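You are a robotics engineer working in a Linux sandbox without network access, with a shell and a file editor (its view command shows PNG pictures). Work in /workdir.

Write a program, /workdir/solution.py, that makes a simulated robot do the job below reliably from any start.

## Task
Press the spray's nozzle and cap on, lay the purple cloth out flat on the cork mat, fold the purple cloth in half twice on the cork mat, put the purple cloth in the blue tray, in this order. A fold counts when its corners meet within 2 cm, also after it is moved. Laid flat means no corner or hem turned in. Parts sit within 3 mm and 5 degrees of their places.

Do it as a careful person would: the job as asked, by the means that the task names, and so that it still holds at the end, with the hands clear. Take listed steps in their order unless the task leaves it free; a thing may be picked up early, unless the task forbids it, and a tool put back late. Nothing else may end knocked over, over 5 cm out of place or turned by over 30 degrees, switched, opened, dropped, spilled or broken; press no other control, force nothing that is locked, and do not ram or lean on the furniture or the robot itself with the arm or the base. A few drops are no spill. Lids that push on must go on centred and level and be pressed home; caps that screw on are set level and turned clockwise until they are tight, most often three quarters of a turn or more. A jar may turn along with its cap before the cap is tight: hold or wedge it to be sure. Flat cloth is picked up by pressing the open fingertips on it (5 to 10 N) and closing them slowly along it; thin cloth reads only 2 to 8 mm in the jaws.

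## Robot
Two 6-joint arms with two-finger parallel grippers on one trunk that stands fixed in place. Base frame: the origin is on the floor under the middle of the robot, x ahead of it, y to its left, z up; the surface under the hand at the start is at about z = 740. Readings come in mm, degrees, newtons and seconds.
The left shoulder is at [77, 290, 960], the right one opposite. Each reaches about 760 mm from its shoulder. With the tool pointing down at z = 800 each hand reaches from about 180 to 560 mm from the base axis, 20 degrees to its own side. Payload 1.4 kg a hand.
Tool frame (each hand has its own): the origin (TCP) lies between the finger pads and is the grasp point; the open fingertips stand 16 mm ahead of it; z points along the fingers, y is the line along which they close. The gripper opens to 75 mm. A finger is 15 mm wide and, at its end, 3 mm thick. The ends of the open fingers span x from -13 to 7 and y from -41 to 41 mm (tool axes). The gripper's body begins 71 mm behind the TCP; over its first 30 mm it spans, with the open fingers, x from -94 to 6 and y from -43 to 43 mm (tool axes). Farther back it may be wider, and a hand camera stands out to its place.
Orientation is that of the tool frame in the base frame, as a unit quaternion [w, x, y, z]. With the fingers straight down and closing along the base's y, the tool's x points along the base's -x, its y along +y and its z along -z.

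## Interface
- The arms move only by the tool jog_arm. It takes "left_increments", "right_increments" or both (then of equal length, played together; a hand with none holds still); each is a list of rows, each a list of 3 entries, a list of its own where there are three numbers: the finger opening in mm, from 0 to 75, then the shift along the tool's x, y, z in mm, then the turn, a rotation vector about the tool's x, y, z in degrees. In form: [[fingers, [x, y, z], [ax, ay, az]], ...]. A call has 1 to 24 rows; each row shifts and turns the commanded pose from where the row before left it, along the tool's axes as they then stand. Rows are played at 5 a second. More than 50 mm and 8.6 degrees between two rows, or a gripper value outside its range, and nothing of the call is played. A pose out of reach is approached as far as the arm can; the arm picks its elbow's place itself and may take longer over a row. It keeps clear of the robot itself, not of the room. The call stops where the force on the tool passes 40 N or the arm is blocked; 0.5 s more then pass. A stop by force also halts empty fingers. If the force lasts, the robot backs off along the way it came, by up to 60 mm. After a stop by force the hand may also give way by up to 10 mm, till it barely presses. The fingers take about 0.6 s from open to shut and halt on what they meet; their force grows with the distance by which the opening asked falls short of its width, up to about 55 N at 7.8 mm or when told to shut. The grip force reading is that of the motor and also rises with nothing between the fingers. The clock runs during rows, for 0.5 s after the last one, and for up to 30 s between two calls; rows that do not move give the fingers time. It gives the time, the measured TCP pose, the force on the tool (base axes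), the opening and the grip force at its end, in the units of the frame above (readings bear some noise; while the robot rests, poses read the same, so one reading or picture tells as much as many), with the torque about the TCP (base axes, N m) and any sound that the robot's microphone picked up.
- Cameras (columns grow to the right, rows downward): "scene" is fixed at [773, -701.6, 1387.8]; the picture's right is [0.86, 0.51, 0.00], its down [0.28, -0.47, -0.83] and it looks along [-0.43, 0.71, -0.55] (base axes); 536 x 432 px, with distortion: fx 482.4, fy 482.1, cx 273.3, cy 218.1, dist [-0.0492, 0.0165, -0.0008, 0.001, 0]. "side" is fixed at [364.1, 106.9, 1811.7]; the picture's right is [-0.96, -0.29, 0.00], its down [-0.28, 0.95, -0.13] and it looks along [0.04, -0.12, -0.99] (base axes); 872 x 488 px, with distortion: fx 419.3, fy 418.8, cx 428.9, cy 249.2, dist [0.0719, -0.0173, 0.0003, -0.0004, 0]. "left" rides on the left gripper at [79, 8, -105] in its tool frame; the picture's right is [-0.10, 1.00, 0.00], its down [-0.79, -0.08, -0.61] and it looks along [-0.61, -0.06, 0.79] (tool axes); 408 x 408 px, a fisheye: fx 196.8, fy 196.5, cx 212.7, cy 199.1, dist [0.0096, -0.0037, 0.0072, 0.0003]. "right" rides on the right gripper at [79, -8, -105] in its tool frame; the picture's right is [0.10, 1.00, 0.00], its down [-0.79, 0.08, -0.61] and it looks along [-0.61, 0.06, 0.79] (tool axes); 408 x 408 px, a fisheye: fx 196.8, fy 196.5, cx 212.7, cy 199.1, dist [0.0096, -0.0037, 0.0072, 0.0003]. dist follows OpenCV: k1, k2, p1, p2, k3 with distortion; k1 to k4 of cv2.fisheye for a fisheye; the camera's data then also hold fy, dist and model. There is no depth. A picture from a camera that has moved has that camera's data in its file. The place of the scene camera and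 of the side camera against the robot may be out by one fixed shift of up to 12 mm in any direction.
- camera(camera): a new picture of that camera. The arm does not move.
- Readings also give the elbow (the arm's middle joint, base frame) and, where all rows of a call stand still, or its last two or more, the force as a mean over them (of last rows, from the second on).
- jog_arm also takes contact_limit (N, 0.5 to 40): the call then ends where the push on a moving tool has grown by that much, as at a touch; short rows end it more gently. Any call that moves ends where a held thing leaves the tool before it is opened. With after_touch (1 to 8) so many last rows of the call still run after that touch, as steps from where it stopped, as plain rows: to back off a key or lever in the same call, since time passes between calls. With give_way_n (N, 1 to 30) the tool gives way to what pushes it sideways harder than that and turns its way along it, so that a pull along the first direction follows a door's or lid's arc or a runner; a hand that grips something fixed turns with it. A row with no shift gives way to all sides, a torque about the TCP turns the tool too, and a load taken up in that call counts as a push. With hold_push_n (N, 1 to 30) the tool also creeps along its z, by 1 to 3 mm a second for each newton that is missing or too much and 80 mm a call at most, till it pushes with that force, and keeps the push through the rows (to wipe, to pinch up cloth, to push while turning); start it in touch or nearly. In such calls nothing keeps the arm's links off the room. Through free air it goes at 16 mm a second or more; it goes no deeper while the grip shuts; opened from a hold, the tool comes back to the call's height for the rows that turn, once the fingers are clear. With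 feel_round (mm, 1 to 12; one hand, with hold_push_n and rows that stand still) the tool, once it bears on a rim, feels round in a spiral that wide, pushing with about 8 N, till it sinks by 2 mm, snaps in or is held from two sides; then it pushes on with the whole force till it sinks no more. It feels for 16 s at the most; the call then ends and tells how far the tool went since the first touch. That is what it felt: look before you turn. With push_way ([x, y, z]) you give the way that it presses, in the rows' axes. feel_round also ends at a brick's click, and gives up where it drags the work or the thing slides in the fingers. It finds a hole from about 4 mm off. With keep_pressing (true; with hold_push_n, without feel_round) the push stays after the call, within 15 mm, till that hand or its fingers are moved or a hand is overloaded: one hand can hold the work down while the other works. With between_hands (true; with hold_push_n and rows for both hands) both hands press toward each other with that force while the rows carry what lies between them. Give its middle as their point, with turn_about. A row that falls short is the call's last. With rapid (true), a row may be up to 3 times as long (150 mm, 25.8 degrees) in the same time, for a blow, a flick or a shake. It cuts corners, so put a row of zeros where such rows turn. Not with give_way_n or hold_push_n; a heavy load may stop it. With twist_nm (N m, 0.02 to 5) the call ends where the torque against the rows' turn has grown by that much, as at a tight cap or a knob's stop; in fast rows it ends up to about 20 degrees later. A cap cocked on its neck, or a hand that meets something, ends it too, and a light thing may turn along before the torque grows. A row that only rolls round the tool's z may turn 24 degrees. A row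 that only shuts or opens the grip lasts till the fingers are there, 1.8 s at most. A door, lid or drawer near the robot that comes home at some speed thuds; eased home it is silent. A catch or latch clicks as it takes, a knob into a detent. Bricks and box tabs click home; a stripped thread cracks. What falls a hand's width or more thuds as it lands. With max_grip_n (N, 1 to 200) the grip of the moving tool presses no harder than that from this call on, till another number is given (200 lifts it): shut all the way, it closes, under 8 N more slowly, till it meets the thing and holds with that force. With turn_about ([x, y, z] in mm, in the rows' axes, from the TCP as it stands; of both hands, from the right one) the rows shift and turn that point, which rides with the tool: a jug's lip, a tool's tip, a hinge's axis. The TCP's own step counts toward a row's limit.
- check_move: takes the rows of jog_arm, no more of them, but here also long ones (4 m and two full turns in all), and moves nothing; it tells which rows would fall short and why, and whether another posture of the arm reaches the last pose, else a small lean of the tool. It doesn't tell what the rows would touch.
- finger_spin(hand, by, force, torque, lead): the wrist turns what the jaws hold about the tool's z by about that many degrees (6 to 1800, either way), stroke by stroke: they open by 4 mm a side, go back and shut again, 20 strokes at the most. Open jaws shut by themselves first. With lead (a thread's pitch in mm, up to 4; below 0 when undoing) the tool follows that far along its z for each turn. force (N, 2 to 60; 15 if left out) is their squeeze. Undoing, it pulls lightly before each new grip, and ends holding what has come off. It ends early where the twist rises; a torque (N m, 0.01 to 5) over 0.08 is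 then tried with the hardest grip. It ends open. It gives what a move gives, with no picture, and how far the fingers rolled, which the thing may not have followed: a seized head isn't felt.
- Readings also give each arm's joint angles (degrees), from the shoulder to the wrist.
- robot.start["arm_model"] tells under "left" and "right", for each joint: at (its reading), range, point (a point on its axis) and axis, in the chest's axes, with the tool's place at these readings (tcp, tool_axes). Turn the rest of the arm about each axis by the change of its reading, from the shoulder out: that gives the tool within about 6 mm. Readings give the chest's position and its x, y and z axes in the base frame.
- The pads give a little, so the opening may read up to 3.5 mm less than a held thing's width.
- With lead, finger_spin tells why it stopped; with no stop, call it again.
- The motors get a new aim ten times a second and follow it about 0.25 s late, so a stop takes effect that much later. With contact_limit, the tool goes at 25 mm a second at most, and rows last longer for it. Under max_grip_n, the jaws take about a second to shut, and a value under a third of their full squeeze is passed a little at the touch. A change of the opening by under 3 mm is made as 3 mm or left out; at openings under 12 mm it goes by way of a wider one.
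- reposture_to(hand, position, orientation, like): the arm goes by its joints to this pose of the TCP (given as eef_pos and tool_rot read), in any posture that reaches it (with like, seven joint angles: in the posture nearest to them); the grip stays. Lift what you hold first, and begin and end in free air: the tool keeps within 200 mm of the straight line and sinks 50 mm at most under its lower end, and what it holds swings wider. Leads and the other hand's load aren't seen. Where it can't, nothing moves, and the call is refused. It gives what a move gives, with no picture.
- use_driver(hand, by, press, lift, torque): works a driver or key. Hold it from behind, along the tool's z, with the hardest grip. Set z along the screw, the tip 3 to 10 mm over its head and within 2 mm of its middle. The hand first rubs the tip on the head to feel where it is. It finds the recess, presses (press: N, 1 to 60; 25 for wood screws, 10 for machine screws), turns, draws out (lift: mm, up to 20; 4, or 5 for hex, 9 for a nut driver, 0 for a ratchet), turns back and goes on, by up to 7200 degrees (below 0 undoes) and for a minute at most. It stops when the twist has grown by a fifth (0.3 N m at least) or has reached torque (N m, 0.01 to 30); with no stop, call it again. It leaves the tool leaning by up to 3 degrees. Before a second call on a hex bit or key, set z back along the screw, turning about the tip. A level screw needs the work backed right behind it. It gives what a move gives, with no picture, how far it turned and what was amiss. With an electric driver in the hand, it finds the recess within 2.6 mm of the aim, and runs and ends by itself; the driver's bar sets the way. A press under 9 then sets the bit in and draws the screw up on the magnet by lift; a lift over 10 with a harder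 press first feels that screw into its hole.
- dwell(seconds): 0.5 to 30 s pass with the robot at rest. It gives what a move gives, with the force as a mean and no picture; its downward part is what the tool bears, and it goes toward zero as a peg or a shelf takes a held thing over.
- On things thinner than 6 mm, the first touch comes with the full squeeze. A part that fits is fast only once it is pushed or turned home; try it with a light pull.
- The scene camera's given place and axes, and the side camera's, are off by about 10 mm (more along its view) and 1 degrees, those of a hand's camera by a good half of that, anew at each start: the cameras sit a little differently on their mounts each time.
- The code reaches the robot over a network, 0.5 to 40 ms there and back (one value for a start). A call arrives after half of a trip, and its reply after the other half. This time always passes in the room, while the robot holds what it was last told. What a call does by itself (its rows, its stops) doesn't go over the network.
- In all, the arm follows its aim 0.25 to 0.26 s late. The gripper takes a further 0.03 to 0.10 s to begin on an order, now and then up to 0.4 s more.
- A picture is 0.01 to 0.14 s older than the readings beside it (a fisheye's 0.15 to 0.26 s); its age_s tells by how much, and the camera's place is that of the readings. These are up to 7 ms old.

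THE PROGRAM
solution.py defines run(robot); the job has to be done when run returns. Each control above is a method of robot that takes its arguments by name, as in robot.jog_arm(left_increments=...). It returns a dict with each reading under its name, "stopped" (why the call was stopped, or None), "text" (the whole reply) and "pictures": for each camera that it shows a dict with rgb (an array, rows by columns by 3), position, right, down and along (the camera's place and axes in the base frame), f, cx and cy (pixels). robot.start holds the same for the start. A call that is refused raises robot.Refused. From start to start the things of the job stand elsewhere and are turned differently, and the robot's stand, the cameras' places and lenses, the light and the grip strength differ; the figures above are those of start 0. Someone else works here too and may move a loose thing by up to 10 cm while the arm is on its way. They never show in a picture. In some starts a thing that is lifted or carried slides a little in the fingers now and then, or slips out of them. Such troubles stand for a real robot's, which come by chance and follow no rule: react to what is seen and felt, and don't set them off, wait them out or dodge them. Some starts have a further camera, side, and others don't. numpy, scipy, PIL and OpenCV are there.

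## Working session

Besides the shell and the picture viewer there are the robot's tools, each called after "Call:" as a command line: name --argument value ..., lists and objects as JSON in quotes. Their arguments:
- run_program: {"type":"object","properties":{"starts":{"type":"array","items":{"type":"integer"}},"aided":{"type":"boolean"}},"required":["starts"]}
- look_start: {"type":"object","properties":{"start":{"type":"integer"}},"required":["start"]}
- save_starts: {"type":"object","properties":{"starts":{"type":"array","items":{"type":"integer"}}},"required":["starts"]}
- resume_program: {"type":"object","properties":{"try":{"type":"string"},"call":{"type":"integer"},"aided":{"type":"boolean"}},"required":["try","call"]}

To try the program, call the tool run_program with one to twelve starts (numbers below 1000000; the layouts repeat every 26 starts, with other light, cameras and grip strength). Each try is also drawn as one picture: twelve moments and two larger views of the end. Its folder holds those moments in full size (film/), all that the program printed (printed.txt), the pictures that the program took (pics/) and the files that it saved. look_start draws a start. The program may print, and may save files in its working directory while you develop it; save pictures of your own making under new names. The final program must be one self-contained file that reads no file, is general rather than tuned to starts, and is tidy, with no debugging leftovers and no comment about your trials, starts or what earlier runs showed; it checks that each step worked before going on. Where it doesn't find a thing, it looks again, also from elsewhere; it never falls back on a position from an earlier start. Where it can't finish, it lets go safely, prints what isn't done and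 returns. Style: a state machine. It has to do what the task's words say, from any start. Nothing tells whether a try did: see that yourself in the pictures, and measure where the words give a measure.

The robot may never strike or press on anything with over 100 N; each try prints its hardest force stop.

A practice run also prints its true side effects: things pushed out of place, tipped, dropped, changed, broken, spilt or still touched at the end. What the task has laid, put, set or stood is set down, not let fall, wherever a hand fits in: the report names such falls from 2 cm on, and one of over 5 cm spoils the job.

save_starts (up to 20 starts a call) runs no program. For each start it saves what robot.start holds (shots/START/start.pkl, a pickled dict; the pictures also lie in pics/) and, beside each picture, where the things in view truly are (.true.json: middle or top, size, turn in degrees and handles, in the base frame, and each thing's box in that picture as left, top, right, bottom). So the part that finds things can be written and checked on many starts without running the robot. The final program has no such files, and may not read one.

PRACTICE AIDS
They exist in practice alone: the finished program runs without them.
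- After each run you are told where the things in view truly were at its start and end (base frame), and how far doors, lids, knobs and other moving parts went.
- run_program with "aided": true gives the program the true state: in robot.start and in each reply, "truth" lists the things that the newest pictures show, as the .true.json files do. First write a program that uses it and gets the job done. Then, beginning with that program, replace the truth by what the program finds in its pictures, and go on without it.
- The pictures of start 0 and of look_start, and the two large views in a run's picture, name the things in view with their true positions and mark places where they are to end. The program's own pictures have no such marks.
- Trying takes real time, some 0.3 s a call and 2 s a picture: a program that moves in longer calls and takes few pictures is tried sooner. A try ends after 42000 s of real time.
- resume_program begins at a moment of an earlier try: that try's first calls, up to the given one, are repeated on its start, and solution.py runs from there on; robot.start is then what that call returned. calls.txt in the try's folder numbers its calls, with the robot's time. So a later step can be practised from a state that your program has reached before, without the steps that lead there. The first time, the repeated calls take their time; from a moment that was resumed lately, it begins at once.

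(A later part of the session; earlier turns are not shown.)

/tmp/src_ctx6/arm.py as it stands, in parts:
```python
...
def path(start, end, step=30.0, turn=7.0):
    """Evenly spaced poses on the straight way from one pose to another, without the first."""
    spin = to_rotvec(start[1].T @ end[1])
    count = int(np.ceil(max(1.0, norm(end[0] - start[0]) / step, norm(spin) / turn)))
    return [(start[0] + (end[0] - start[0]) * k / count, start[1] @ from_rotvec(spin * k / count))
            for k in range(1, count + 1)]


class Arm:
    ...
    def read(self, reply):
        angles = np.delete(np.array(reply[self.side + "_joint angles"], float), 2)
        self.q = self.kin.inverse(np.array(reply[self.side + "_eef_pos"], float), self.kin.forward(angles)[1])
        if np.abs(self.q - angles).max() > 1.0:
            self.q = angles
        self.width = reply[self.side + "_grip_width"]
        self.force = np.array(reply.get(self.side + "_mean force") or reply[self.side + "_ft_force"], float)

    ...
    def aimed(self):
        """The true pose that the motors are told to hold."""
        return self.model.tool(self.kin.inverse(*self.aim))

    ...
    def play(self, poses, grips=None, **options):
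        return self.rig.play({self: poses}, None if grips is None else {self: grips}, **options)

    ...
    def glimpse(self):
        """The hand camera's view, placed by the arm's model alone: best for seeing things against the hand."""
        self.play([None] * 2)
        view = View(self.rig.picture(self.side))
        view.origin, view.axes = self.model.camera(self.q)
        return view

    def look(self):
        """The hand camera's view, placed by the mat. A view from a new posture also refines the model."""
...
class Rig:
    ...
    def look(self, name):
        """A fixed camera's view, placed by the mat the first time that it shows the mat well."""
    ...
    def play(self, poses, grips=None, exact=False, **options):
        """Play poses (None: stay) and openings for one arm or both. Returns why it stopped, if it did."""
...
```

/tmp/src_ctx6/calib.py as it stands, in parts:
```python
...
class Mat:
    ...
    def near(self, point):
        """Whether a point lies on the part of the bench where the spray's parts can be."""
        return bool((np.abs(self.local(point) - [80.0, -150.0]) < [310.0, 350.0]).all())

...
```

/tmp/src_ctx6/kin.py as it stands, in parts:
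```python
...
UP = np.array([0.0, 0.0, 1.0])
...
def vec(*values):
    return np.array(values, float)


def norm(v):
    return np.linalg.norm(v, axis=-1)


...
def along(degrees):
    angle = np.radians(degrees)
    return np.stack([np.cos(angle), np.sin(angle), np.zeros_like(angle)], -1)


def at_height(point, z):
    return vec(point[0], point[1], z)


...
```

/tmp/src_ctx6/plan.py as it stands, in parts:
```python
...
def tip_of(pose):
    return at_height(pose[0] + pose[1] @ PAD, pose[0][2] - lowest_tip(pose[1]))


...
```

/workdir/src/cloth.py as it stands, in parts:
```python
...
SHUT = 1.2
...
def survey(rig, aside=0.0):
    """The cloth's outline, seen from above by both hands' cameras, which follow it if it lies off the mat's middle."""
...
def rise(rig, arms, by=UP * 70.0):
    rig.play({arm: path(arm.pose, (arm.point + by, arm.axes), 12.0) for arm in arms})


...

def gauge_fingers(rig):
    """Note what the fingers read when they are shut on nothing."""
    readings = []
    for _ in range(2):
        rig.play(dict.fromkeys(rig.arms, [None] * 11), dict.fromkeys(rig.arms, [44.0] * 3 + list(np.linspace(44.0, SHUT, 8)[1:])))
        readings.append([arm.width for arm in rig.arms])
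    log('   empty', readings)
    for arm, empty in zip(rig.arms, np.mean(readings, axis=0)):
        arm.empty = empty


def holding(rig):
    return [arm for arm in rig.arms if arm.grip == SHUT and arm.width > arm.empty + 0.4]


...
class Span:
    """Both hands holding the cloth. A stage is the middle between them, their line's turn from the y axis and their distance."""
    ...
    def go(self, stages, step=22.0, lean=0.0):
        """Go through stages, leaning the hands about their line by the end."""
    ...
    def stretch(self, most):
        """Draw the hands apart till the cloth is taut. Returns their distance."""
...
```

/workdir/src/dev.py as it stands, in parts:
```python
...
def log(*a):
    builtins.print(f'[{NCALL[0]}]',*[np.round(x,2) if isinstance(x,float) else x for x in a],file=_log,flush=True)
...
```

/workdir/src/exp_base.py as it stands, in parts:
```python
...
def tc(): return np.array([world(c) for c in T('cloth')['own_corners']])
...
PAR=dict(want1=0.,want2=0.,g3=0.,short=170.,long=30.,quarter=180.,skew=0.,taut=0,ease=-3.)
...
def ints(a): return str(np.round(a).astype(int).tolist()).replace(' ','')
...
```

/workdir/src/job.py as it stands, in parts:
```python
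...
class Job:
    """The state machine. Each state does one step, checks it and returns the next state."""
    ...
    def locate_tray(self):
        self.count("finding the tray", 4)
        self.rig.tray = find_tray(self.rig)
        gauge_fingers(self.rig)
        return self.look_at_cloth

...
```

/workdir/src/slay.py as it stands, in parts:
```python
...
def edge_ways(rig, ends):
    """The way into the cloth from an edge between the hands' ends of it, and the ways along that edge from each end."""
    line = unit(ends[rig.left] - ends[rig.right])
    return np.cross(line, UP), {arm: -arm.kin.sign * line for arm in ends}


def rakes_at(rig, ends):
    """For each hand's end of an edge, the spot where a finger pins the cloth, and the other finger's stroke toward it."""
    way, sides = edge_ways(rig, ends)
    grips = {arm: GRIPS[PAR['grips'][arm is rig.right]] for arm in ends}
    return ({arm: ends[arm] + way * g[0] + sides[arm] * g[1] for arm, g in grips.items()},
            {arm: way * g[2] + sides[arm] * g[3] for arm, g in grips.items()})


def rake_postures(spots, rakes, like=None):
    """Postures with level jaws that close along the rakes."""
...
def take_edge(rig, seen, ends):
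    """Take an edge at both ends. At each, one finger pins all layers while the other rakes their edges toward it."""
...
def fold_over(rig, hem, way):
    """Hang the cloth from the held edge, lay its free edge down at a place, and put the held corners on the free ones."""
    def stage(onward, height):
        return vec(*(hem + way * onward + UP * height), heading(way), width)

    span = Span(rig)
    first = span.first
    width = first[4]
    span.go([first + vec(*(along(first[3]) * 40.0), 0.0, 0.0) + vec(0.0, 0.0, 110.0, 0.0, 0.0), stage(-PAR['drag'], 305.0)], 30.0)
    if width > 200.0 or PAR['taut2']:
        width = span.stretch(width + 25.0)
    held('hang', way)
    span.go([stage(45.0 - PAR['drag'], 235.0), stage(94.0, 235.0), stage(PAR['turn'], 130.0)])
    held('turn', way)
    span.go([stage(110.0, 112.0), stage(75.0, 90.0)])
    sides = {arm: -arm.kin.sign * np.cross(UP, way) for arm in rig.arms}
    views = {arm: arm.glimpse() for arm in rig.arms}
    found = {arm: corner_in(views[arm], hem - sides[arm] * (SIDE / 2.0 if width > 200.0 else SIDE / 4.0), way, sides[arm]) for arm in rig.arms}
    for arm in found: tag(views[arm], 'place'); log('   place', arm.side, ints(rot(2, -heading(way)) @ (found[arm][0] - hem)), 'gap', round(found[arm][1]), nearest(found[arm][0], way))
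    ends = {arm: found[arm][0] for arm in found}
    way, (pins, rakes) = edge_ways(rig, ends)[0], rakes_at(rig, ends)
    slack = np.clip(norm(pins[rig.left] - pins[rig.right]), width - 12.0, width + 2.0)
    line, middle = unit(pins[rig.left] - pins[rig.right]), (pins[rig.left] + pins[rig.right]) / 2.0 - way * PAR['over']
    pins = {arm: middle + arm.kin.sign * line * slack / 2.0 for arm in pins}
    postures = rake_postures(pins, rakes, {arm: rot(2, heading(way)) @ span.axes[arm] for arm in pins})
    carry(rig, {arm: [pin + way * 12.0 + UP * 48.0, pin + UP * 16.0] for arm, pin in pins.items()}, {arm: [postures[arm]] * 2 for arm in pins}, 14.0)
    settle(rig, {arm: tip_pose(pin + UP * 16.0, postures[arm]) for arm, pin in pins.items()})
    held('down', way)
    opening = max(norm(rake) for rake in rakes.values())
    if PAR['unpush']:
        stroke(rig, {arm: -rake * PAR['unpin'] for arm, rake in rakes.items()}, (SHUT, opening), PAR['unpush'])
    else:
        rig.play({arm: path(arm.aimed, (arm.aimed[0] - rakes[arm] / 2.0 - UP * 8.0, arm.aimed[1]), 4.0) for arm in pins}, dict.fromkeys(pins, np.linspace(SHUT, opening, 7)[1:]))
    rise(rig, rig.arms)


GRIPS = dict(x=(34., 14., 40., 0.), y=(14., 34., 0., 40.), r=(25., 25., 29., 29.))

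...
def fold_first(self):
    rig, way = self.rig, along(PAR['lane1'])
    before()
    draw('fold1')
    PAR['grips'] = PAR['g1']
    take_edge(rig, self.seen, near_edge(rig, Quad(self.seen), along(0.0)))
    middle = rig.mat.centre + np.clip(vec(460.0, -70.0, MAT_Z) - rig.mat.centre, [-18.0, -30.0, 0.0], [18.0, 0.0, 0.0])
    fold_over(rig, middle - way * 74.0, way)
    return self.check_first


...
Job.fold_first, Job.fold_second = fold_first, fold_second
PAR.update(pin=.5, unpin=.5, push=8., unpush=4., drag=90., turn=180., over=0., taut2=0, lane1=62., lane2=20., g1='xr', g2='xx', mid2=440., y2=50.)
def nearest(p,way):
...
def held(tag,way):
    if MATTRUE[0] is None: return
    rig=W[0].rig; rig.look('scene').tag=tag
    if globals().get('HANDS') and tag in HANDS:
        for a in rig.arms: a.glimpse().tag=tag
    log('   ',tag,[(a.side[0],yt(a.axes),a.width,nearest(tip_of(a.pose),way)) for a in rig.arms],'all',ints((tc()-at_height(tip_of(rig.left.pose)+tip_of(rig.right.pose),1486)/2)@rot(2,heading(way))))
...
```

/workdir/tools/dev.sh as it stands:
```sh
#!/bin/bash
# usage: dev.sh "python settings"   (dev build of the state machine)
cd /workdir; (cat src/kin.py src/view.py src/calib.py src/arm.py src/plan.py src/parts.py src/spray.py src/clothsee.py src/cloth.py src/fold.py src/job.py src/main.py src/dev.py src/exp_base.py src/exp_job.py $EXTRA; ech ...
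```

```bash
cd /workdir; python3 - <<'E'
s=open('src/cloth.py').read()
a=s.index('def gauge_fingers'); b=s.index('def holding')
s=s[:a]+s[b:]
s=s.replace('arm.width > arm.empty + 0.4','arm.width > 0.4')
open('src/cloth.py','w').write(s)
s=open('src/job.py').read().replace("        gauge_fingers(self.rig)\n","")
open('src/job.py','w').write(s)
s=open('src/slay.py').read().replace("[-18.0, -30.0, 0.0], [18.0, 0.0, 0.0]","[-18.0, 10.0, 0.0], [18.0, 10.0, 0.0]").replace('drag=90.','drag=70.')
open('src/slay.py','w').write(s)
E
EXTRA=src/slay.py tools/dev.sh "NOSPRAY=1;NOREC=1;TMAX=520;HANDS=('taken','down');CHECK=('fold_second',);STOP=('open_strip','open_square','stow_cloth');PAR['short']=190"
```

```text
(no output)
```

Call:
resume_program --try "037_start6" --call 176 --aided true

```text
start 6: the program ran to its end; ended at 342 s after 50 calls; force stops 0; side effects: none; picture: runs/050_start6/film.png
truly, at the start (base frame, mm): screen spray bottle middle [599.0, -309.0, 797.0], turned 13.0 degrees; black spray nozzle middle [357.0, -319.0, 748.0], turned -60.0 degrees; teal spray cap middle [430.0, -328.0, 753.0], turned -111.0 degrees; purple cloth middle [398.0, 292.0, 759.0], its own corners [[478.0, 321.0, 741.0], [451.0, 239.0, 742.0], [314.0, 256.0, 741.0], [339.0, 386.0, 741.0]], 28% lying open; cork mat top [438.0, -70.0, 743.0], turned -90.0 degrees; blue tray top [633.0, 260.0, 744.0], turned -90.0 degrees; new display middle [391.0, -456.0, 755.0], turned -90.0 degrees; cracked display middle [458.0, -607.0, 775.0], turned -90.0 degrees; small parts board middle [463.0, -456.0, 746.0], turned -90.0 degrees; blue keypad cover middle [458.0, -633.0, 777.0], turned -90.0 degrees
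truly, at the end (base frame, mm): screen spray bottle middle [599.0, -309.0, 797.0], turned 13.0 degrees; black spray nozzle middle [357.0, -319.0, 748.0], turned -60.0 degrees; teal spray cap middle [430.0, -328.0, 753.0], turned -111.0 degrees; purple cloth middle [451.0, -54.0, 746.0], its own corners [[297.0, -38.0, 752.0], [543.0, -186.0, 744.0], [536.0, -184.0, 766.0], [311.0, -19.0, 749.0]], 51% lying open; cork mat top [438.0, -70.0, 743.0], turned -90.0 degrees; blue tray top [633.0, 260.0, 744.0], turned -90.0 degrees; new display middle [391.0, -456.0, 755.0], turned -90.0 degrees; small parts board middle [463.0, -456.0, 746.0], turned -90.0 degrees; blue tray middle [633.0, 260.0, 755.0], turned -90.0 degrees
```

```bash
cd /workdir; cut -c1-250 runs/050_start6/dev.txt | head -50; cat tools/seq.py
```

```text
[181] STATE fold_first 284.1
[181]    postures [(-85, 15), (-40, 15)] 22
[185]    hover left (-85, 15) 0.0
[187]    hover right (-40, 15) 0.0
[187]    take left [-1,-12,0] gap 6 [(3, '[-1,1,5]')]
[187]    take right [0,-2,0] gap 1 [(2, '[-3,2,11]')]
[197]     taken [('l', (-84, 15), 2.3, [(3, '[-1,12,1]')]), ('r', (-39, 15), 1.8, [(2, '[4,-3,10]')])] all [[260,140,1],[260,-148,1],[1,-129,11],[2,138,2]]
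[203]    tension 4.2 265 277
[204]     hang [('l', (-25, 31), 2.3, [(3, '[1,8,-2]')]), ('r', (13, 27), 1.8, [(2, '[4,-3,11]')])] all [[3,152,40],[11,-129,25],[4,-136,315],[1,140,299]]
[206]     turn [('l', (-25, 17), 2.3, [(3, '[-2,11,0]')]), ('r', (17, 46), 1.8, [(2, '[3,2,14]')])] all [[-172,146,11],[-171,-137,1],[1,-130,145],[0,142,132]]
[211]    place left [10,147,0] gap 8 [(0, '[7,1,11]')]
[211]    place right [2,-138,0] gap 3 [(1, '[2,2,1]')]
[211]    postures [(-29, 15), (15, 15)] 4
[218]     down [('l', (-29, 15), 2.3, [(3, '[0,10,0]'), (0, '[-27,11,-5]')]), ('r', (15, 15), 1.6, [(2, '[5,-2,11]'), (1, '[-22,-13,-12]')])] all [[-22,142,10],[-27,-144,2],[1,-133,25],[5,141,15]]
[221] STATE check_first 337.6
[226]    QUAD fold1 area 0.49 sides [148.8 302.2 145.8 289. ] gaps [7.3 4.8 6.3 8.6] wob 6.1
[226]    TRUE fold1 0.51 top 766.0 sides [287.  23. 280.  24.] z [ 9.  1. 23.  6.]
[226]    MISS1 [[0,3],[1,2]] ['[-14,-19,3]', '[7,-2,-22]']
[226] PRINT the first fold's corners do not meet: laying it out again
[226] END 341.8 {'finding the mat': 1, 'finding the tray': 1, 'laying the cloth flat': 5}
# usage: seq.py RUN cols width [tags regex] : tagged scene pictures (cropped about the cloth) and top views, in call order
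exec(open('/workdir/tools/ck.py').read())
import re
S,mat=shots(sys.argv[1]); out=[]
for v in S:
    if v.tag and re.search(sys.argv[4] if len(sys.argv)>4 else '.',v.tag):
        if v.fisheye: out.append((v.n,cv2.resize(v.bgr[110:270,125:285],None,fx=3,fy=3,interpolation=cv2.INTER_CUBIC),v.tag)); continue
        m=purple(v.image)>.5; b=blobs(m,100)
        if not b: continue
        ys,xs=np.nonzero(b[0]); u,w=int(xs.mean()),int(ys.mean()); h=85
        im=cv2.copyMakeBorder(v.bgr,h,h,h,h,0)[w:w+2*h,u:u+2*h]; out.append((v.n,cv2.resize(im,None,fx=3,fy=3,interpolation=cv2.INTER_CUBIC),v.tag))
for f in glob.glob(glob.glob('runs/'+sys.argv[1])[0]+'/top_*.png'): out.append((int(f[-8:-4]),cv2.imread(f)[:,20:460],''))
out.sort(key=lambda o:o[0]); out=eval('out'+os.environ.get('SEL',''))
mont([o[1] for o in out],'view/a.png',int(sys.argv[2]),int(sys.argv[3]),[f'{o[0]} {o[2]}' for o in out])
```

```bash
cd /workdir; sed -i 's/v.bgr\[110:270,125:285\],None,fx=3,fy=3/v.bgr[70:330,80:340],None,fx=2,fy=2/' tools/seq.py; tools/py tools/seq.py 050_start6 4 1500 'taken|hang|turn|place|down'
```

```text
(no output)
```

View /workdir/view/a.png

```text
read_image /workdir/view/a.png failed: ret.returncode=1, ret.stderr=b'convert: the picture is 6000x4500 pixels; each side may be at most 4096\n'
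```

```bash
cd /workdir; tools/py tools/seq.py 050_start6 4 360 'taken|hang|turn|place|down'
```

```text
(no output)
```

View /workdir/view/a.png

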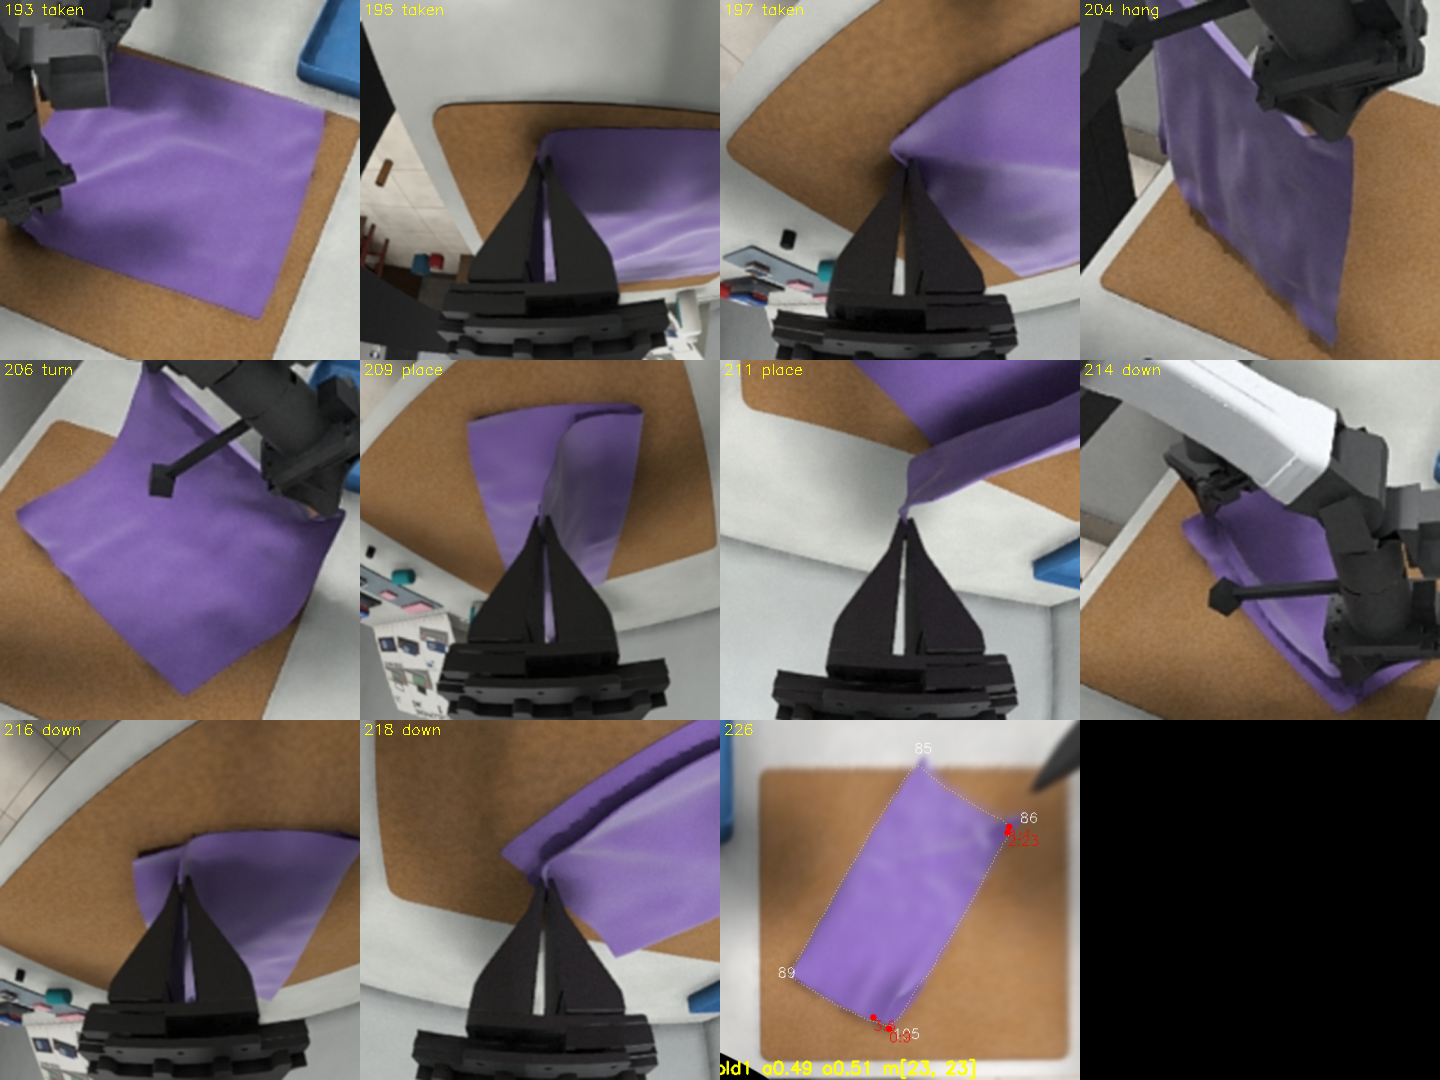

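```bash
cd /workdir
cat > src/exp_rel.py <<'E'
def local_test(self):
    rig=self.rig; way=along(0.)
    for k,v in enumerate(PAR['rounds']):
        PAR.update(v); log('ROUND',v)
        rig.look('scene'); C=tc(); near=C[np.argsort(C[:,0])[:2]]; near=near[np.argsort(-near[:,1])]
        if k: self.seen=survey(rig)
        ends={a:at_height(c,743.) for a,c in zip(rig.arms,near)}
        GRIPS['a']=GRIPS['b']=PAR['grip']; PAR['grips']='ab'
        take_edge(rig,self.seen,ends)
        way,sides=edge_ways(rig,ends); rakes=rakes_at(rig,ends)[1]; opening=norm(rakes[rig.left])
        span=Span(rig); first=span.first
        span.go([first+vec(15,0,110,0,0)],30.)
        width=span.stretch(first[4]+25.) if PAR['stretch'] else first[4]
        span.go([first*[1,1,1,1,0]+vec(8,0,45,0,width),first*[1,1,0,1,0]+vec(-10,0,743+PAR['h'],0,width)],14.,-PAR['lean'])
        rig.play({rig.left:[None]*2}); held('down',way)
        tips={a:tip_of(a.pose) for a in rig.arms}
        n=6; rig.play({a:[(a.aimed[0]-rakes[a]*PAR['unpin']*i/n,a.aimed[1]) for i in range(1,n+1)] for a in rig.arms},dict.fromkeys(rig.arms,np.linspace(SHUT,opening,n+1)[1:]))
        for a in rig.arms: a.glimpse().tag='open'
        rise(rig,rig.arms,UP*40)
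        for a in rig.arms: a.glimpse().tag='after'
        rig.look('scene')
        g=PAR['grip']
        log('   RESULT',[ints([(c-tips[a])@way+g[0],(c-tips[a])@sides[a]+g[1],c[2]-743]) for a in rig.arms for c in [min(tc(),key=lambda c:norm(c-tips[a]))]])
        rise(rig,rig.arms,UP*40)
Job.local_test=local_test
PAR.update(stretch=0,lean=0.,h=12.)
E
EXTRA="src/slay.py src/exp_rel.py" tools/dev.sh "NOSPRAY=1;NOREC=1;TMAX=520;FORCE='local_test';PAR['rounds']=[dict(grip=(22.,12.,27.,0.),h=12.),dict(grip=(22.,12.,27.,0.),h=12.,stretch=1),dict(grip=(32.,12.,37.,0.),h=16.,stretch=0)]"
```

```text
(no output)
```

Call:
resume_program --try "048_start3" --call 214 --aided true

```text
start 3: the program ran to its end; ended at 393 s after 54 calls; force stops 0; side effects: none; picture: runs/051_start3/film.png
truly, at the start (base frame, mm): screen spray bottle middle [352.0, -407.0, 797.0], turned -98.0 degrees; black spray nozzle middle [435.0, -234.0, 748.0], turned -66.0 degrees; teal spray cap middle [425.0, -281.0, 753.0], turned -25.0 degrees; purple cloth middle [435.0, 336.0, 760.0], its own corners [[512.0, 374.0, 743.0], [502.0, 288.0, 742.0], [373.0, 289.0, 741.0], [401.0, 379.0, 793.0]], 24% lying open; cork mat top [488.0, -20.0, 743.0], turned -90.0 degrees; blue tray top [683.0, 310.0, 744.0], turned -90.0 degrees; new display middle [441.0, -406.0, 755.0], turned -90.0 degrees; cracked display middle [508.0, -557.0, 775.0], turned -90.0 degrees; blue keypad cover middle [508.0, -583.0, 777.0], turned -90.0 degrees; small parts board middle [513.0, -406.0, 746.0], turned -90.0 degrees
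truly, at the end (base frame, mm): screen spray bottle middle [352.0, -407.0, 797.0], turned -98.0 degrees; black spray nozzle middle [435.0, -234.0, 748.0], turned -66.0 degrees; teal spray cap middle [425.0, -281.0, 753.0], turned -25.0 degrees; purple cloth middle [453.0, -6.0, 745.0], its own corners [[599.0, 141.0, 744.0], [320.0, 128.0, 755.0], [317.0, -150.0, 749.0], [597.0, -146.0, 746.0]], 96% lying open; cork mat top [488.0, -20.0, 743.0], turned -90.0 degrees; blue tray top [683.0, 310.0, 744.0], turned -90.0 degrees; new display middle [441.0, -406.0, 755.0], turned -90.0 degrees; small parts board middle [513.0, -406.0, 746.0], turned -90.0 degrees; blue tray middle [683.0, 310.0, 755.0], turned -90.0 degrees
```

```bash
cd /workdir; cut -c1-200 runs/051_start3/dev.txt | grep -v -e hover -e postures | head -50; tools/py tools/seq.py 051_start3 4 360 'open|after'
```

```text
[219] STATE local_test 337.0
[219] ROUND {'grip': (22.0, 12.0, 27.0, 0.0), 'h': 12.0}
[226]    take left [-1,-2,0] gap 2 [(1, '[1,3,4]')]
[226]    take right [-2,-2,0] gap 5 [(2, '[2,2,1]')]
[232]     taken [('l', (-90, 15), 1.1, [(1, '[-1,3,8]')]), ('r', (88, 15), 2.0, [(2, '[0,-4,0]')])] all [[271,149,1],[0,134,8],[0,-135,1],[270,-138,2]]
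[236]     down [('l', (-91, 16), 1.1, [(1, '[0,5,7]')]), ('r', (89, 15), 2.0, [(2, '[2,-6,-1]')])] all [[265,149,1],[2,137,19],[1,-137,12],[265,-137,3]]
[247]    RESULT ['[-3,4,8]', '[0,-1,6]']
[248] ROUND {'grip': (22.0, 12.0, 27.0, 0.0), 'h': 12.0, 'stretch': 1}
[260]    take left [-2,1,0] gap 12 [(1, '[2,0,8]')]
[260]    take right [-3,2,0] gap 5 [(2, '[3,-2,6]')]
[266]     taken [('l', (-89, 15), 0.0, [(1, '[-5,-7,2]')]), ('r', (88, 15), 2.0, [(2, '[1,-10,11]')])] all [[270,151,1],[-7,124,2],[2,-141,12],[272,-136,3]]
[268] FAILED the fingers did not get the cloth
[268] END 392.7 {'finding the mat': 1, 'finding the tray': 1, 'laying the cloth flat': 6}
```

```bash
cd /workdir; ls -la view/a.png; tools/py tools/seq.py 051_start3 4 360 'open|after|take$'
```

```text
-rw-r--r-- 1 agent agent 643350 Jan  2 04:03 view/a.png
```

View /workdir/view/a.png

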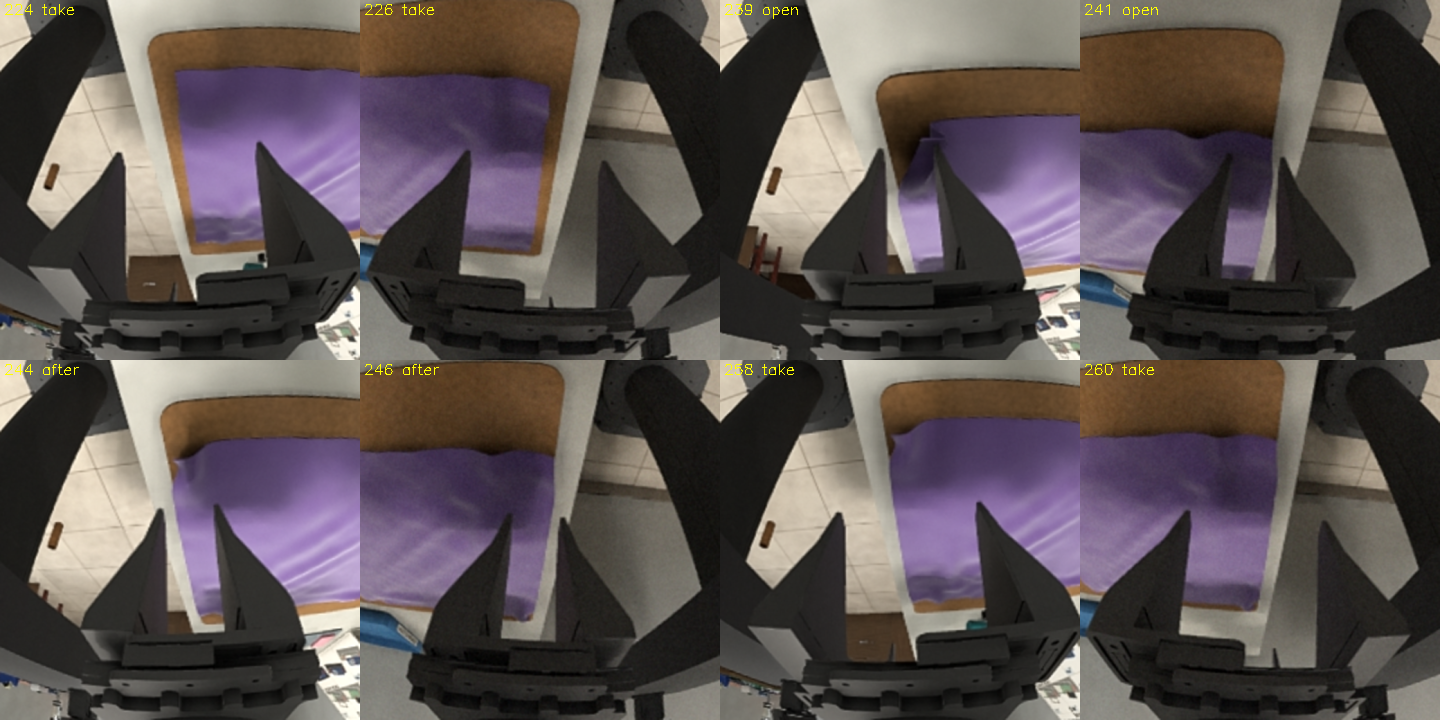

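```bash
cd /workdir; python3 - <<'E'
s=open('src/slay.py').read()
s=s.replace("if width > 200.0 or PAR['taut2']:","if PAR['taut1' if width > 200.0 else 'taut2']:")
s=s.replace("pin + UP * 16.0","pin + UP * height").replace("    postures = rake_postures(pins, rakes, {arm","    height = PAR['h'] + 2.0 * (width < 200.0)\n    postures = rake_postures(pins, rakes, {arm")
s=s.replace("""        rig.play({arm: path(arm.aimed, (arm.aimed[0] - rakes[arm] / 2.0 - UP * 8.0, arm.aimed[1]), 4.0) for arm in pins}, dict.fromkeys(pins, np.linspace(SHUT, opening, 7)[1:]))
""","""        rig.play({arm: [(arm.aimed[0] - rakes[arm] * k / 12.0, arm.aimed[1]) for k in range(1, 7)] for arm in pins}, dict.fromkeys(pins, np.linspace(SHUT, opening + 6.0, 7)[1:]))
""")
s=s.replace("GRIPS = dict(x=(34., 14., 40., 0.), y=(14., 34., 0., 40.), r=(25., 25., 29., 29.))","GRIPS = dict(x=(24., 14., 30., 0.), y=(14., 24., 0., 30.), r=(21., 21., 24., 24.), X=(28., 15., 36., 0.))")
s=s.replace("unpush=4.","unpush=0., h=13., taut1=0").replace("g2='xx'","g2='XX'")
open('src/slay.py','w').write(s)
E
EXTRA=src/slay.py tools/dev.sh "NOSPRAY=1;NOREC=1;TMAX=520;HANDS=('taken','down');CHECK=('fold_second',);STOP=('open_strip','open_square','stow_cloth');PAR['short']=190;Job.on_mat=lambda s,p:True"; tools/py /tmp/feas.py 3 2>&1 | cut -c1-330 | head
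```

```text
===== 3 [488. -20. 743.] [-136. -387.   54.]
  c 25   taken [((-89),15,0),((-44),15,0)] 104   hang [((-86),28,-4),((-41),34,-6)] 80   turn [((-88),15,0),((-44),47,0)] 70  c 2   down [((-90),15,0),((-46),15,0)] 102>> fold_first -> check_first cpu 3.7
  c 40   taken [((-90),35,0),((89),35,0)] 77   hang [((-90),35,0),((95),31,-9)] 72   turn [((-90),35,0),((100),26,-18)] 64  c 0   down [((-90),35,0),((89),35,0)] 70>> fold_second -> check_second cpu 3.7
```

Call:
resume_program --try "048_start3" --call 214 --aided true

```text
start 3: the program ran to its end; ended at 389 s after 49 calls; force stops 0; side effects: none; picture: runs/052_start3/film.png
truly, at the start (base frame, mm): screen spray bottle middle [352.0, -407.0, 797.0], turned -98.0 degrees; black spray nozzle middle [435.0, -234.0, 748.0], turned -66.0 degrees; teal spray cap middle [425.0, -281.0, 753.0], turned -25.0 degrees; purple cloth middle [435.0, 336.0, 760.0], its own corners [[512.0, 374.0, 743.0], [502.0, 288.0, 742.0], [373.0, 289.0, 741.0], [401.0, 379.0, 793.0]], 24% lying open; cork mat top [488.0, -20.0, 743.0], turned -90.0 degrees; blue tray top [683.0, 310.0, 744.0], turned -90.0 degrees; new display middle [441.0, -406.0, 755.0], turned -90.0 degrees; cracked display middle [508.0, -557.0, 775.0], turned -90.0 degrees; blue keypad cover middle [508.0, -583.0, 777.0], turned -90.0 degrees; small parts board middle [513.0, -406.0, 746.0], turned -90.0 degrees
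truly, at the end (base frame, mm): screen spray bottle middle [352.0, -407.0, 797.0], turned -98.0 degrees; black spray nozzle middle [435.0, -234.0, 748.0], turned -66.0 degrees; teal spray cap middle [425.0, -281.0, 753.0], turned -25.0 degrees; purple cloth middle [455.0, -19.0, 747.0], its own corners [[294.0, -12.0, 750.0], [302.0, -4.0, 756.0], [535.0, -151.0, 753.0], [551.0, -149.0, 750.0]], 50% lying open; cork mat top [488.0, -20.0, 743.0], turned -90.0 degrees; blue tray top [683.0, 310.0, 744.0], turned -90.0 degrees; blue tray middle [683.0, 310.0, 755.0], turned -90.0 degrees; new display middle [441.0, -406.0, 755.0], turned -90.0 degrees
```

```bash
cd /workdir; cut -c1-250 runs/052_start3/dev.txt | grep -v -e hover | head -50; tools/py tools/seq.py 052_start3 6 250 'taken|hang|turn|down'
```

```text
[219] STATE fold_first 336.9
[219]    postures [(-90, 15), (-45, 15)] 27
[225]    take left [1,-1,0] gap 2 [(1, '[1,3,4]')]
[225]    take right [3,6,0] gap 12 [(2, '[-3,4,1]')]
[235]     taken [('l', (-89, 15), 3.1, [(1, '[-1,5,14]')]), ('r', (-45, 15), 2.0, [(2, '[-1,2,0]')])] all [[269,143,1],[-1,132,14],[-1,-125,1],[265,-144,2]]
[237]     hang [('l', (-28, 28), 2.0, [(1, '[1,4,12]')]), ('r', (12, 27), 1.7, [(2, '[0,3,-2]')])] all [[-39,157,26],[4,134,312],[-2,-127,297],[-34,-129,18]]
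[239]     turn [('l', (-27, 15), 2.0, [(1, '[-1,4,13]')]), ('r', (15, 46), 1.7, [(2, '[1,1,2]')])] all [[-194,152,6],[-1,130,143],[1,-125,134],[-191,-138,10]]
[244]    place left [-10,153,0] gap 1 [(0, '[0,3,6]')]
[244]    place right [-11,-142,0] gap 2 [(3, '[0,6,10]')]
[244]    postures [(-28, 15), (16, 15)] 1
[251]     down [('l', (-28, 15), 2.0, [(1, '[0,3,14]'), (0, '[-24,19,-3]')]), ('r', (16, 15), 1.7, [(2, '[0,2,-1]'), (3, '[-21,-16,-3]')])] all [[-22,146,8],[2,131,25],[-2,-126,10],[-22,-143,8]]
[253] STATE check_first 379.2
[258]    QUAD fold1 area 0.48 sides [140.4 295.5 147.1 294.8] gaps [4.6 4.8 4.7 3.7] wob 5.2
[258]    TRUE fold1 0.5 top 760.0 sides [ 13. 276.  16. 291.] z [ 7. 13. 10.  7.]
[258]    MISS1 [[0,1],[3,2]] ['[-8,-8,-6]', '[16,2,-3]']
[259] CHECKPOINT fold_second t 384.2 call 259
[259] STATE fold_second 384.2
[259]    postures [(-118, 33), (61, 35)] 38
[263] FAILED the cloth is not where it was seen
[263] END 389.4 {'finding the mat': 1, 'finding the tray': 1, 'laying the cloth flat': 6}
```

```bash
cd /workdir; grep hover runs/052_start3/dev.txt; ls runs/052_start3/pics | tail -4; tools/py - <<'E'
import cv2,glob,numpy as np
fs=sorted(glob.glob('/workdir/runs/052_start3/pics/*.png'))[-1:]
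ims=[cv2.resize(cv2.imread(f),(560,560)) for f in fs]+[cv2.resize(cv2.imread('/workdir/runs/052_start3/top_0258.png'),(610,560))]
cv2.imwrite('/workdir/view/b.png',np.hstack(ims))
E
```

```text
[223]    hover left (-90, 15) 0.0
[225]    hover right (-45, 15) 0.0
[263]    hover left (-118, 33) 0.45
296_right.json
296_right.png
301_left.json
301_left.png
```

View /workdir/view/b.png

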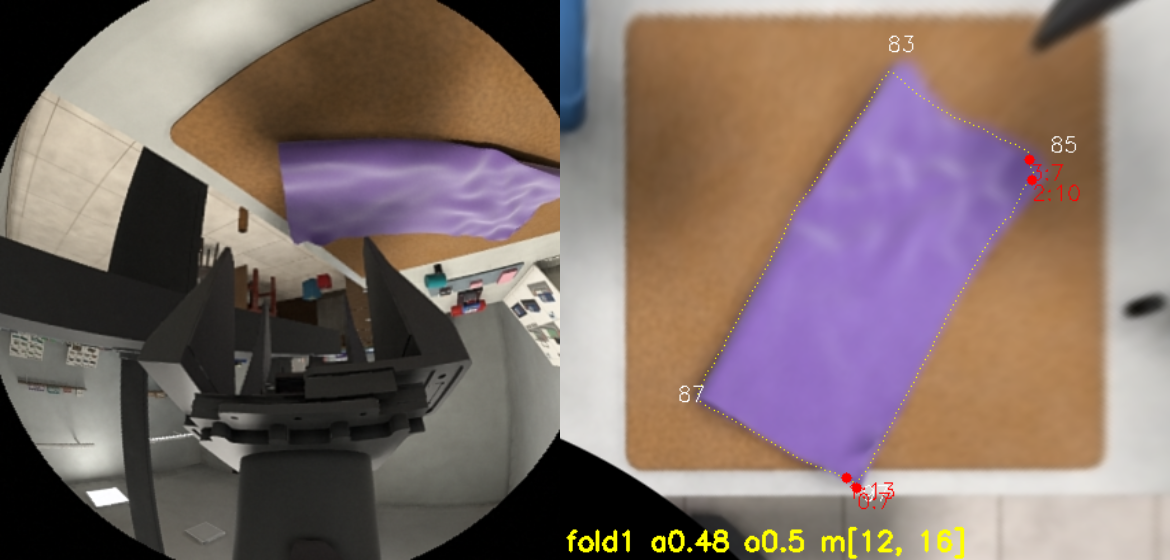

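```bash
cd /workdir; cat src/calib.py | sed -n 1,223p
```

```text
# ---------------------------------------------------------------- calibration on the cork mat

TABLE_Z, MAT_Z = 740.0, 743.0
MAT_HALF = vec(180.0, 190.0)
OPEN = 75.0
FINGER_TIP = vec(4.7, 1.7, 15.2)


def balanced(rgb):
    """The picture as floats, scaled so that the grey bench and walls read about 1 in each colour."""
    image = cv2.GaussianBlur(rgb.astype(np.float32), (0, 0), 0.6)
    pixels = image[::3, ::3].reshape(-1, 3)
    top = pixels.max(1)
    grey = pixels[(pixels.min(1) > 0.72 * top) & (top > 0.45 * np.percentile(top, 97))]
    return image / np.maximum(np.median(grey if len(grey) > 50 else pixels, axis=0), 1.0)


def blobs(mask, smallest):
    """The connected parts of a mask, largest first."""
    count, labels, stats, _ = cv2.connectedComponentsWithStats(mask.astype(np.uint8))
    order = 1 + np.argsort(-stats[1:, 4])
    return [labels == i for i in order if stats[i, 4] >= smallest]


def outline(mask, image, reach=4.0):
    """Points on a mask's border, their outward normals and the image's profile across it."""
    contours = cv2.findContours(mask.astype(np.uint8), cv2.RETR_EXTERNAL, cv2.CHAIN_APPROX_NONE)[0]
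    points = np.vstack([c[:, 0] for c in contours])
    rows, columns = np.gradient(cv2.GaussianBlur(mask.astype(np.float32), (0, 0), 1.5))
    normals = -unit(np.stack([columns, rows], -1)[points[:, 1], points[:, 0]])
    grid = (points[:, None] + normals[:, None] * np.linspace(-reach, reach, 17)[:, None]).astype(np.float32)
    return points, normals, cv2.remap(image, grid[..., 0], grid[..., 1], cv2.INTER_LINEAR)


def crossing(profile, reach=4.0):
    """Where each profile passes from its inner to its outer level, in pixels from its middle."""
    inner, outer = profile[:, :2].mean(1, keepdims=True), profile[:, -2:].mean(1, keepdims=True)
    share = np.clip((profile - outer) / (inner - outer + 1e-9), -0.2, 1.2)
    return (share[:, 1:] + share[:, :-1]).mean(1) * reach - reach


def mat_edges(view):
    """Pixels where cork meets the bare bench."""
    red, green, blue = np.moveaxis(view.image, -1, 0)
    total = red + green + blue + 0.2
    parts = blobs((red - blue > 0.15 * total) & (green - blue > 0.04 * total) & (red - green > 0.06 * total), 300)
    if not parts:
        return np.zeros((0, 2))
    points, normals, profile = outline(np.any(parts, axis=0), view.image)
    inner, outer = profile[:, :2].mean(1), profile[:, -2:].mean(1)
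    bench = (outer[:, 2] > 1.6 * inner[:, 2]) & (outer[:, 1] > 1.05 * inner[:, 1]) & (outer.min(1) > 0.75 * outer.max(1))
    edges = points + normals * crossing(profile[..., 2])[:, None]
    return edges[bench][::2]


class Mat:
    """The cork mat. Its first estimate fixes the frame that both arms and all cameras are fitted to."""

    def __init__(self, centre, yaw):
        self.centre = at_height(centre, MAT_Z)
        self.axes = rot(2, yaw)

    @classmethod
    def find(cls, views):
        points = [view.on_plane(mat_edges(view), MAT_Z)[:, :2] for view in views]
        points = np.vstack(points)
        points = points[(points[:, 0] > 100.0) & (norm(points) < 1200.0)]
        if len(points) < 100:
            return None
        middle = np.percentile(points, [3, 97], axis=0).mean(0)

        def misfit(x):
            return (np.abs((points - x[:2]) @ rot(2, x[2])[:2, :2]) - MAT_HALF).max(1)

        fits = [least_squares(misfit, [*middle, yaw], loss="cauchy", f_scale=15.0) for yaw in (-30.0, 0.0, 30.0)]
        best = min(fits, key=lambda fit: fit.cost)
        if np.median(np.abs(best.fun)) > 25.0:
            return None
        return cls(best.x[:2], (best.x[2] + 45.0) % 90.0 - 45.0)

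    def local(self, points):
        return ((points - self.centre) @ self.axes)[..., :2]

    def ground(self, point):
        return MAT_Z if (np.abs(self.local(point)) < MAT_HALF).all() else TABLE_Z

    def near(self, point):
        """Whether a point lies on the part of the bench where the spray's parts can be."""
        return bool((np.abs(self.local(point) - [80.0, -150.0]) < [310.0, 350.0]).all())

    def edge_misfit(self, rays, origin, axes):
        """The angle by which each ray misses the mat's nearest edge."""
        origin, rays = (origin - self.centre) @ self.axes, rays @ axes.T @ self.axes
        hits = (origin + rays * (-origin[2] / np.minimum(rays[:, 2:], -0.01)))[:, :2]
        across = (np.abs(hits) - MAT_HALF).argmax(1)
        side = np.sign(hits[np.arange(len(hits)), across])
        out = side * MAT_HALF[across] - origin[across]
        down = np.where(out * side < 0, TABLE_Z - MAT_Z, 0.0) - origin[2]
        miss = rays[np.arange(len(rays)), across] * down - rays[:, 2] * out
        return miss / np.hypot(out, down), np.abs(hits).min(1) < MAT_HALF[0] - 15.0

    def locate(self, view, spread):
        """Move a view to where the mat's edges say it is, within spread (degrees, mm) of its place.

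        Returns the information matrix of the edges alone, or None if they don't fit."""
        rays = view.local_rays(mat_edges(view))
        if len(rays) < 40:
            return None
        prior = np.repeat(spread, 3)

        def misfit(x, rays):
            return self.edge_misfit(rays, view.origin + x[3:], from_rotvec(x[:3]) @ view.axes)[0] * view.focal[0]

        x = np.zeros(6)
        for scale in (8.0, 2.5, 0.8, 0.3):
            for _ in range(6):
                miss = misfit(x, rays)
                slope = np.column_stack([(misfit(x + d, rays) - miss) / 1e-3 for d in np.eye(6) * 1e-3])
                straight = self.edge_misfit(rays, view.origin + x[3:], from_rotvec(x[:3]) @ view.axes)[1]
                weight = straight * (np.abs(slope).max(1) < 50.0) / (scale ** 2 + miss ** 2) / 4.0
                information = slope.T @ (slope * weight[:, None])
                x -= np.linalg.solve(information + np.diag(prior ** -2.0), slope.T @ (weight * miss) + x / prior ** 2)
        if np.mean(np.abs(misfit(x, rays)) < 0.8) < 0.6 or np.abs(x / prior).max() > 6.0:
            return None
        view.origin, view.axes = view.origin + x[3:], from_rotvec(x[:3]) @ view.axes
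        return information


def finger_tips(view, expected):
    """Pixels of the two dark fingertips near where they are expected, or None."""
    found = []
    for u, v in np.round(expected).astype(int):
        patch = cv2.resize(view.image[v - 30:v + 40, u - 30:u + 30, 0], None, fx=4, fy=4, interpolation=cv2.INTER_CUBIC)
        parts = [part for part in blobs(patch < 0.7 * np.median(patch[:40]), 2000) if part[-1].any()]
        if not parts or parts[0][:12].any():
            return None
        top = parts[0].any(1).argmax()
        middle = int(np.flatnonzero(parts[0][top]).mean())
        if not 30 < middle < 210 or top > 230:
            return None
        window = patch[top - 12:top + 24, middle - 24:middle + 24]
        behind = window[:4]
        if behind.min() < 0.8 * behind.max():
            return None
        dark = window < (behind.mean() + np.percentile(window[16:], 10)) / 2
        first = dark.any(1).argmax()
        column = np.nonzero(dark[first:first + 6])[1].mean()
        found.append([u - 30 + (middle - 24 + column + 0.5) / 4 - 0.5, v - 30 + (top - 12 + first) / 4 - 0.5])
    return np.array(found)


class TrueArm:
    """Maps joint readings to the hand's true pose, fitted to what the hand's camera sees.

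    Unknowns: joint zeros, give under load, the base's turn and place, the camera's turn and place."""

    USUAL = vec(0, 0, 0, 0, 0, 0, .04, .05, .5, .7, 0, -.7, 0, 0, 0, 0, 0, 0, 0, 0, 0, 0)
    SPREAD = vec(2, 1.5, 1.5, 3, 2, 3, .04, .06, .3, .4, .7, .7, 3, 20, 20, 8, .5, .5, .5, 6, 6, 7)
    PLAY = np.repeat([0.15, 0.8], 3)

    def __init__(self, kinematics, mount):
        self.kin, self.mount = kinematics, mount
        self.x = self.USUAL.copy()
        self.poses, self.tips = [], []

    def _give(self, q, x):
        return x[..., :6] + np.pad(x[..., 6:10] * self.kin.load(q), [(0, 0)] * (q.ndim - 1) + [(1, 1)])

    def tool(self, q, x=None):
        x = self.x if x is None else x
        point, axes = self.kin.forward(q + self._give(q, x))
        turn = from_rotvec(x[10:13])
        return (point - self.kin.base) @ turn.T + self.kin.base + x[13:16], turn @ axes

    def joints(self, point, axes):
        """The readings at which the tool truly has this pose."""
        turn = from_rotvec(self.x[10:13])
        true = self.kin.inverse((point - self.kin.base - self.x[13:16]) @ turn + self.kin.base, turn.T @ axes)
        return true - self._give(true - self.x[:6], self.x)

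    def camera_mount(self, x=None):
        x = self.x if x is None else x
        return self.mount[0] + x[19:22], from_rotvec(x[16:19]) @ self.mount[1]

    def camera(self, q, x=None):
        point, axes = self.tool(q, x)
        origin, turn = self.camera_mount(x)
        return point + axes @ origin, axes @ turn

    def tip_points(self, width, x=None):
        """The fingertips in the camera's axes."""
        origin, turn = self.camera_mount(x)
        tips = FINGER_TIP * [[1, -1, 1], [1, 1, 1]] + np.multiply.outer(width, [[0, -0.5, 0], [0, 0.5, 0]])
        return (tips - origin) @ turn

    def learn(self, view, q, width, mat):
        """Refit the model with what a view of the hand's camera shows."""
        view.origin, view.axes = self.camera(q)
        tips = finger_tips(view, view.pixels(self.tip_points(width))) if width > OPEN - 0.5 else None
        if tips is not None:
            self.tips.append(view.local_rays(tips))
        information = mat.locate(view, (3.0, 15.0) if len(self.poses) < 6 else (0.6, 3.0))
        if information is not None:
            blurred = np.linalg.inv(np.linalg.inv(information + 1e-6 * np.eye(6)) + np.diag(self.PLAY ** 2))
            self.poses.append((q, view.origin, view.axes, np.linalg.cholesky(blurred).T))
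            self.fit()

    def fit(self):
        q, origins, axes, weights = (np.array(column) for column in zip(*self.poses))

        def misfit(scaled):
            x = self.USUAL + scaled * self.SPREAD
            origin, turn = self.camera(q, x)
            error = np.hstack([to_rotvec(turn @ axes.transpose(0, 2, 1)), origin - origins])
            parts = [apply(weights, error).ravel(), scaled]
            if self.tips:
                parts.append((unit(self.tip_points(OPEN, x)) - np.median(self.tips, axis=0)).ravel() / 0.001)
            return np.concatenate(parts)

        start = (self.x - self.USUAL) / self.SPREAD
        self.x = self.USUAL + least_squares(misfit, start, loss="soft_l1", f_scale=2.0, max_nfev=8).x * self.SPREAD
```

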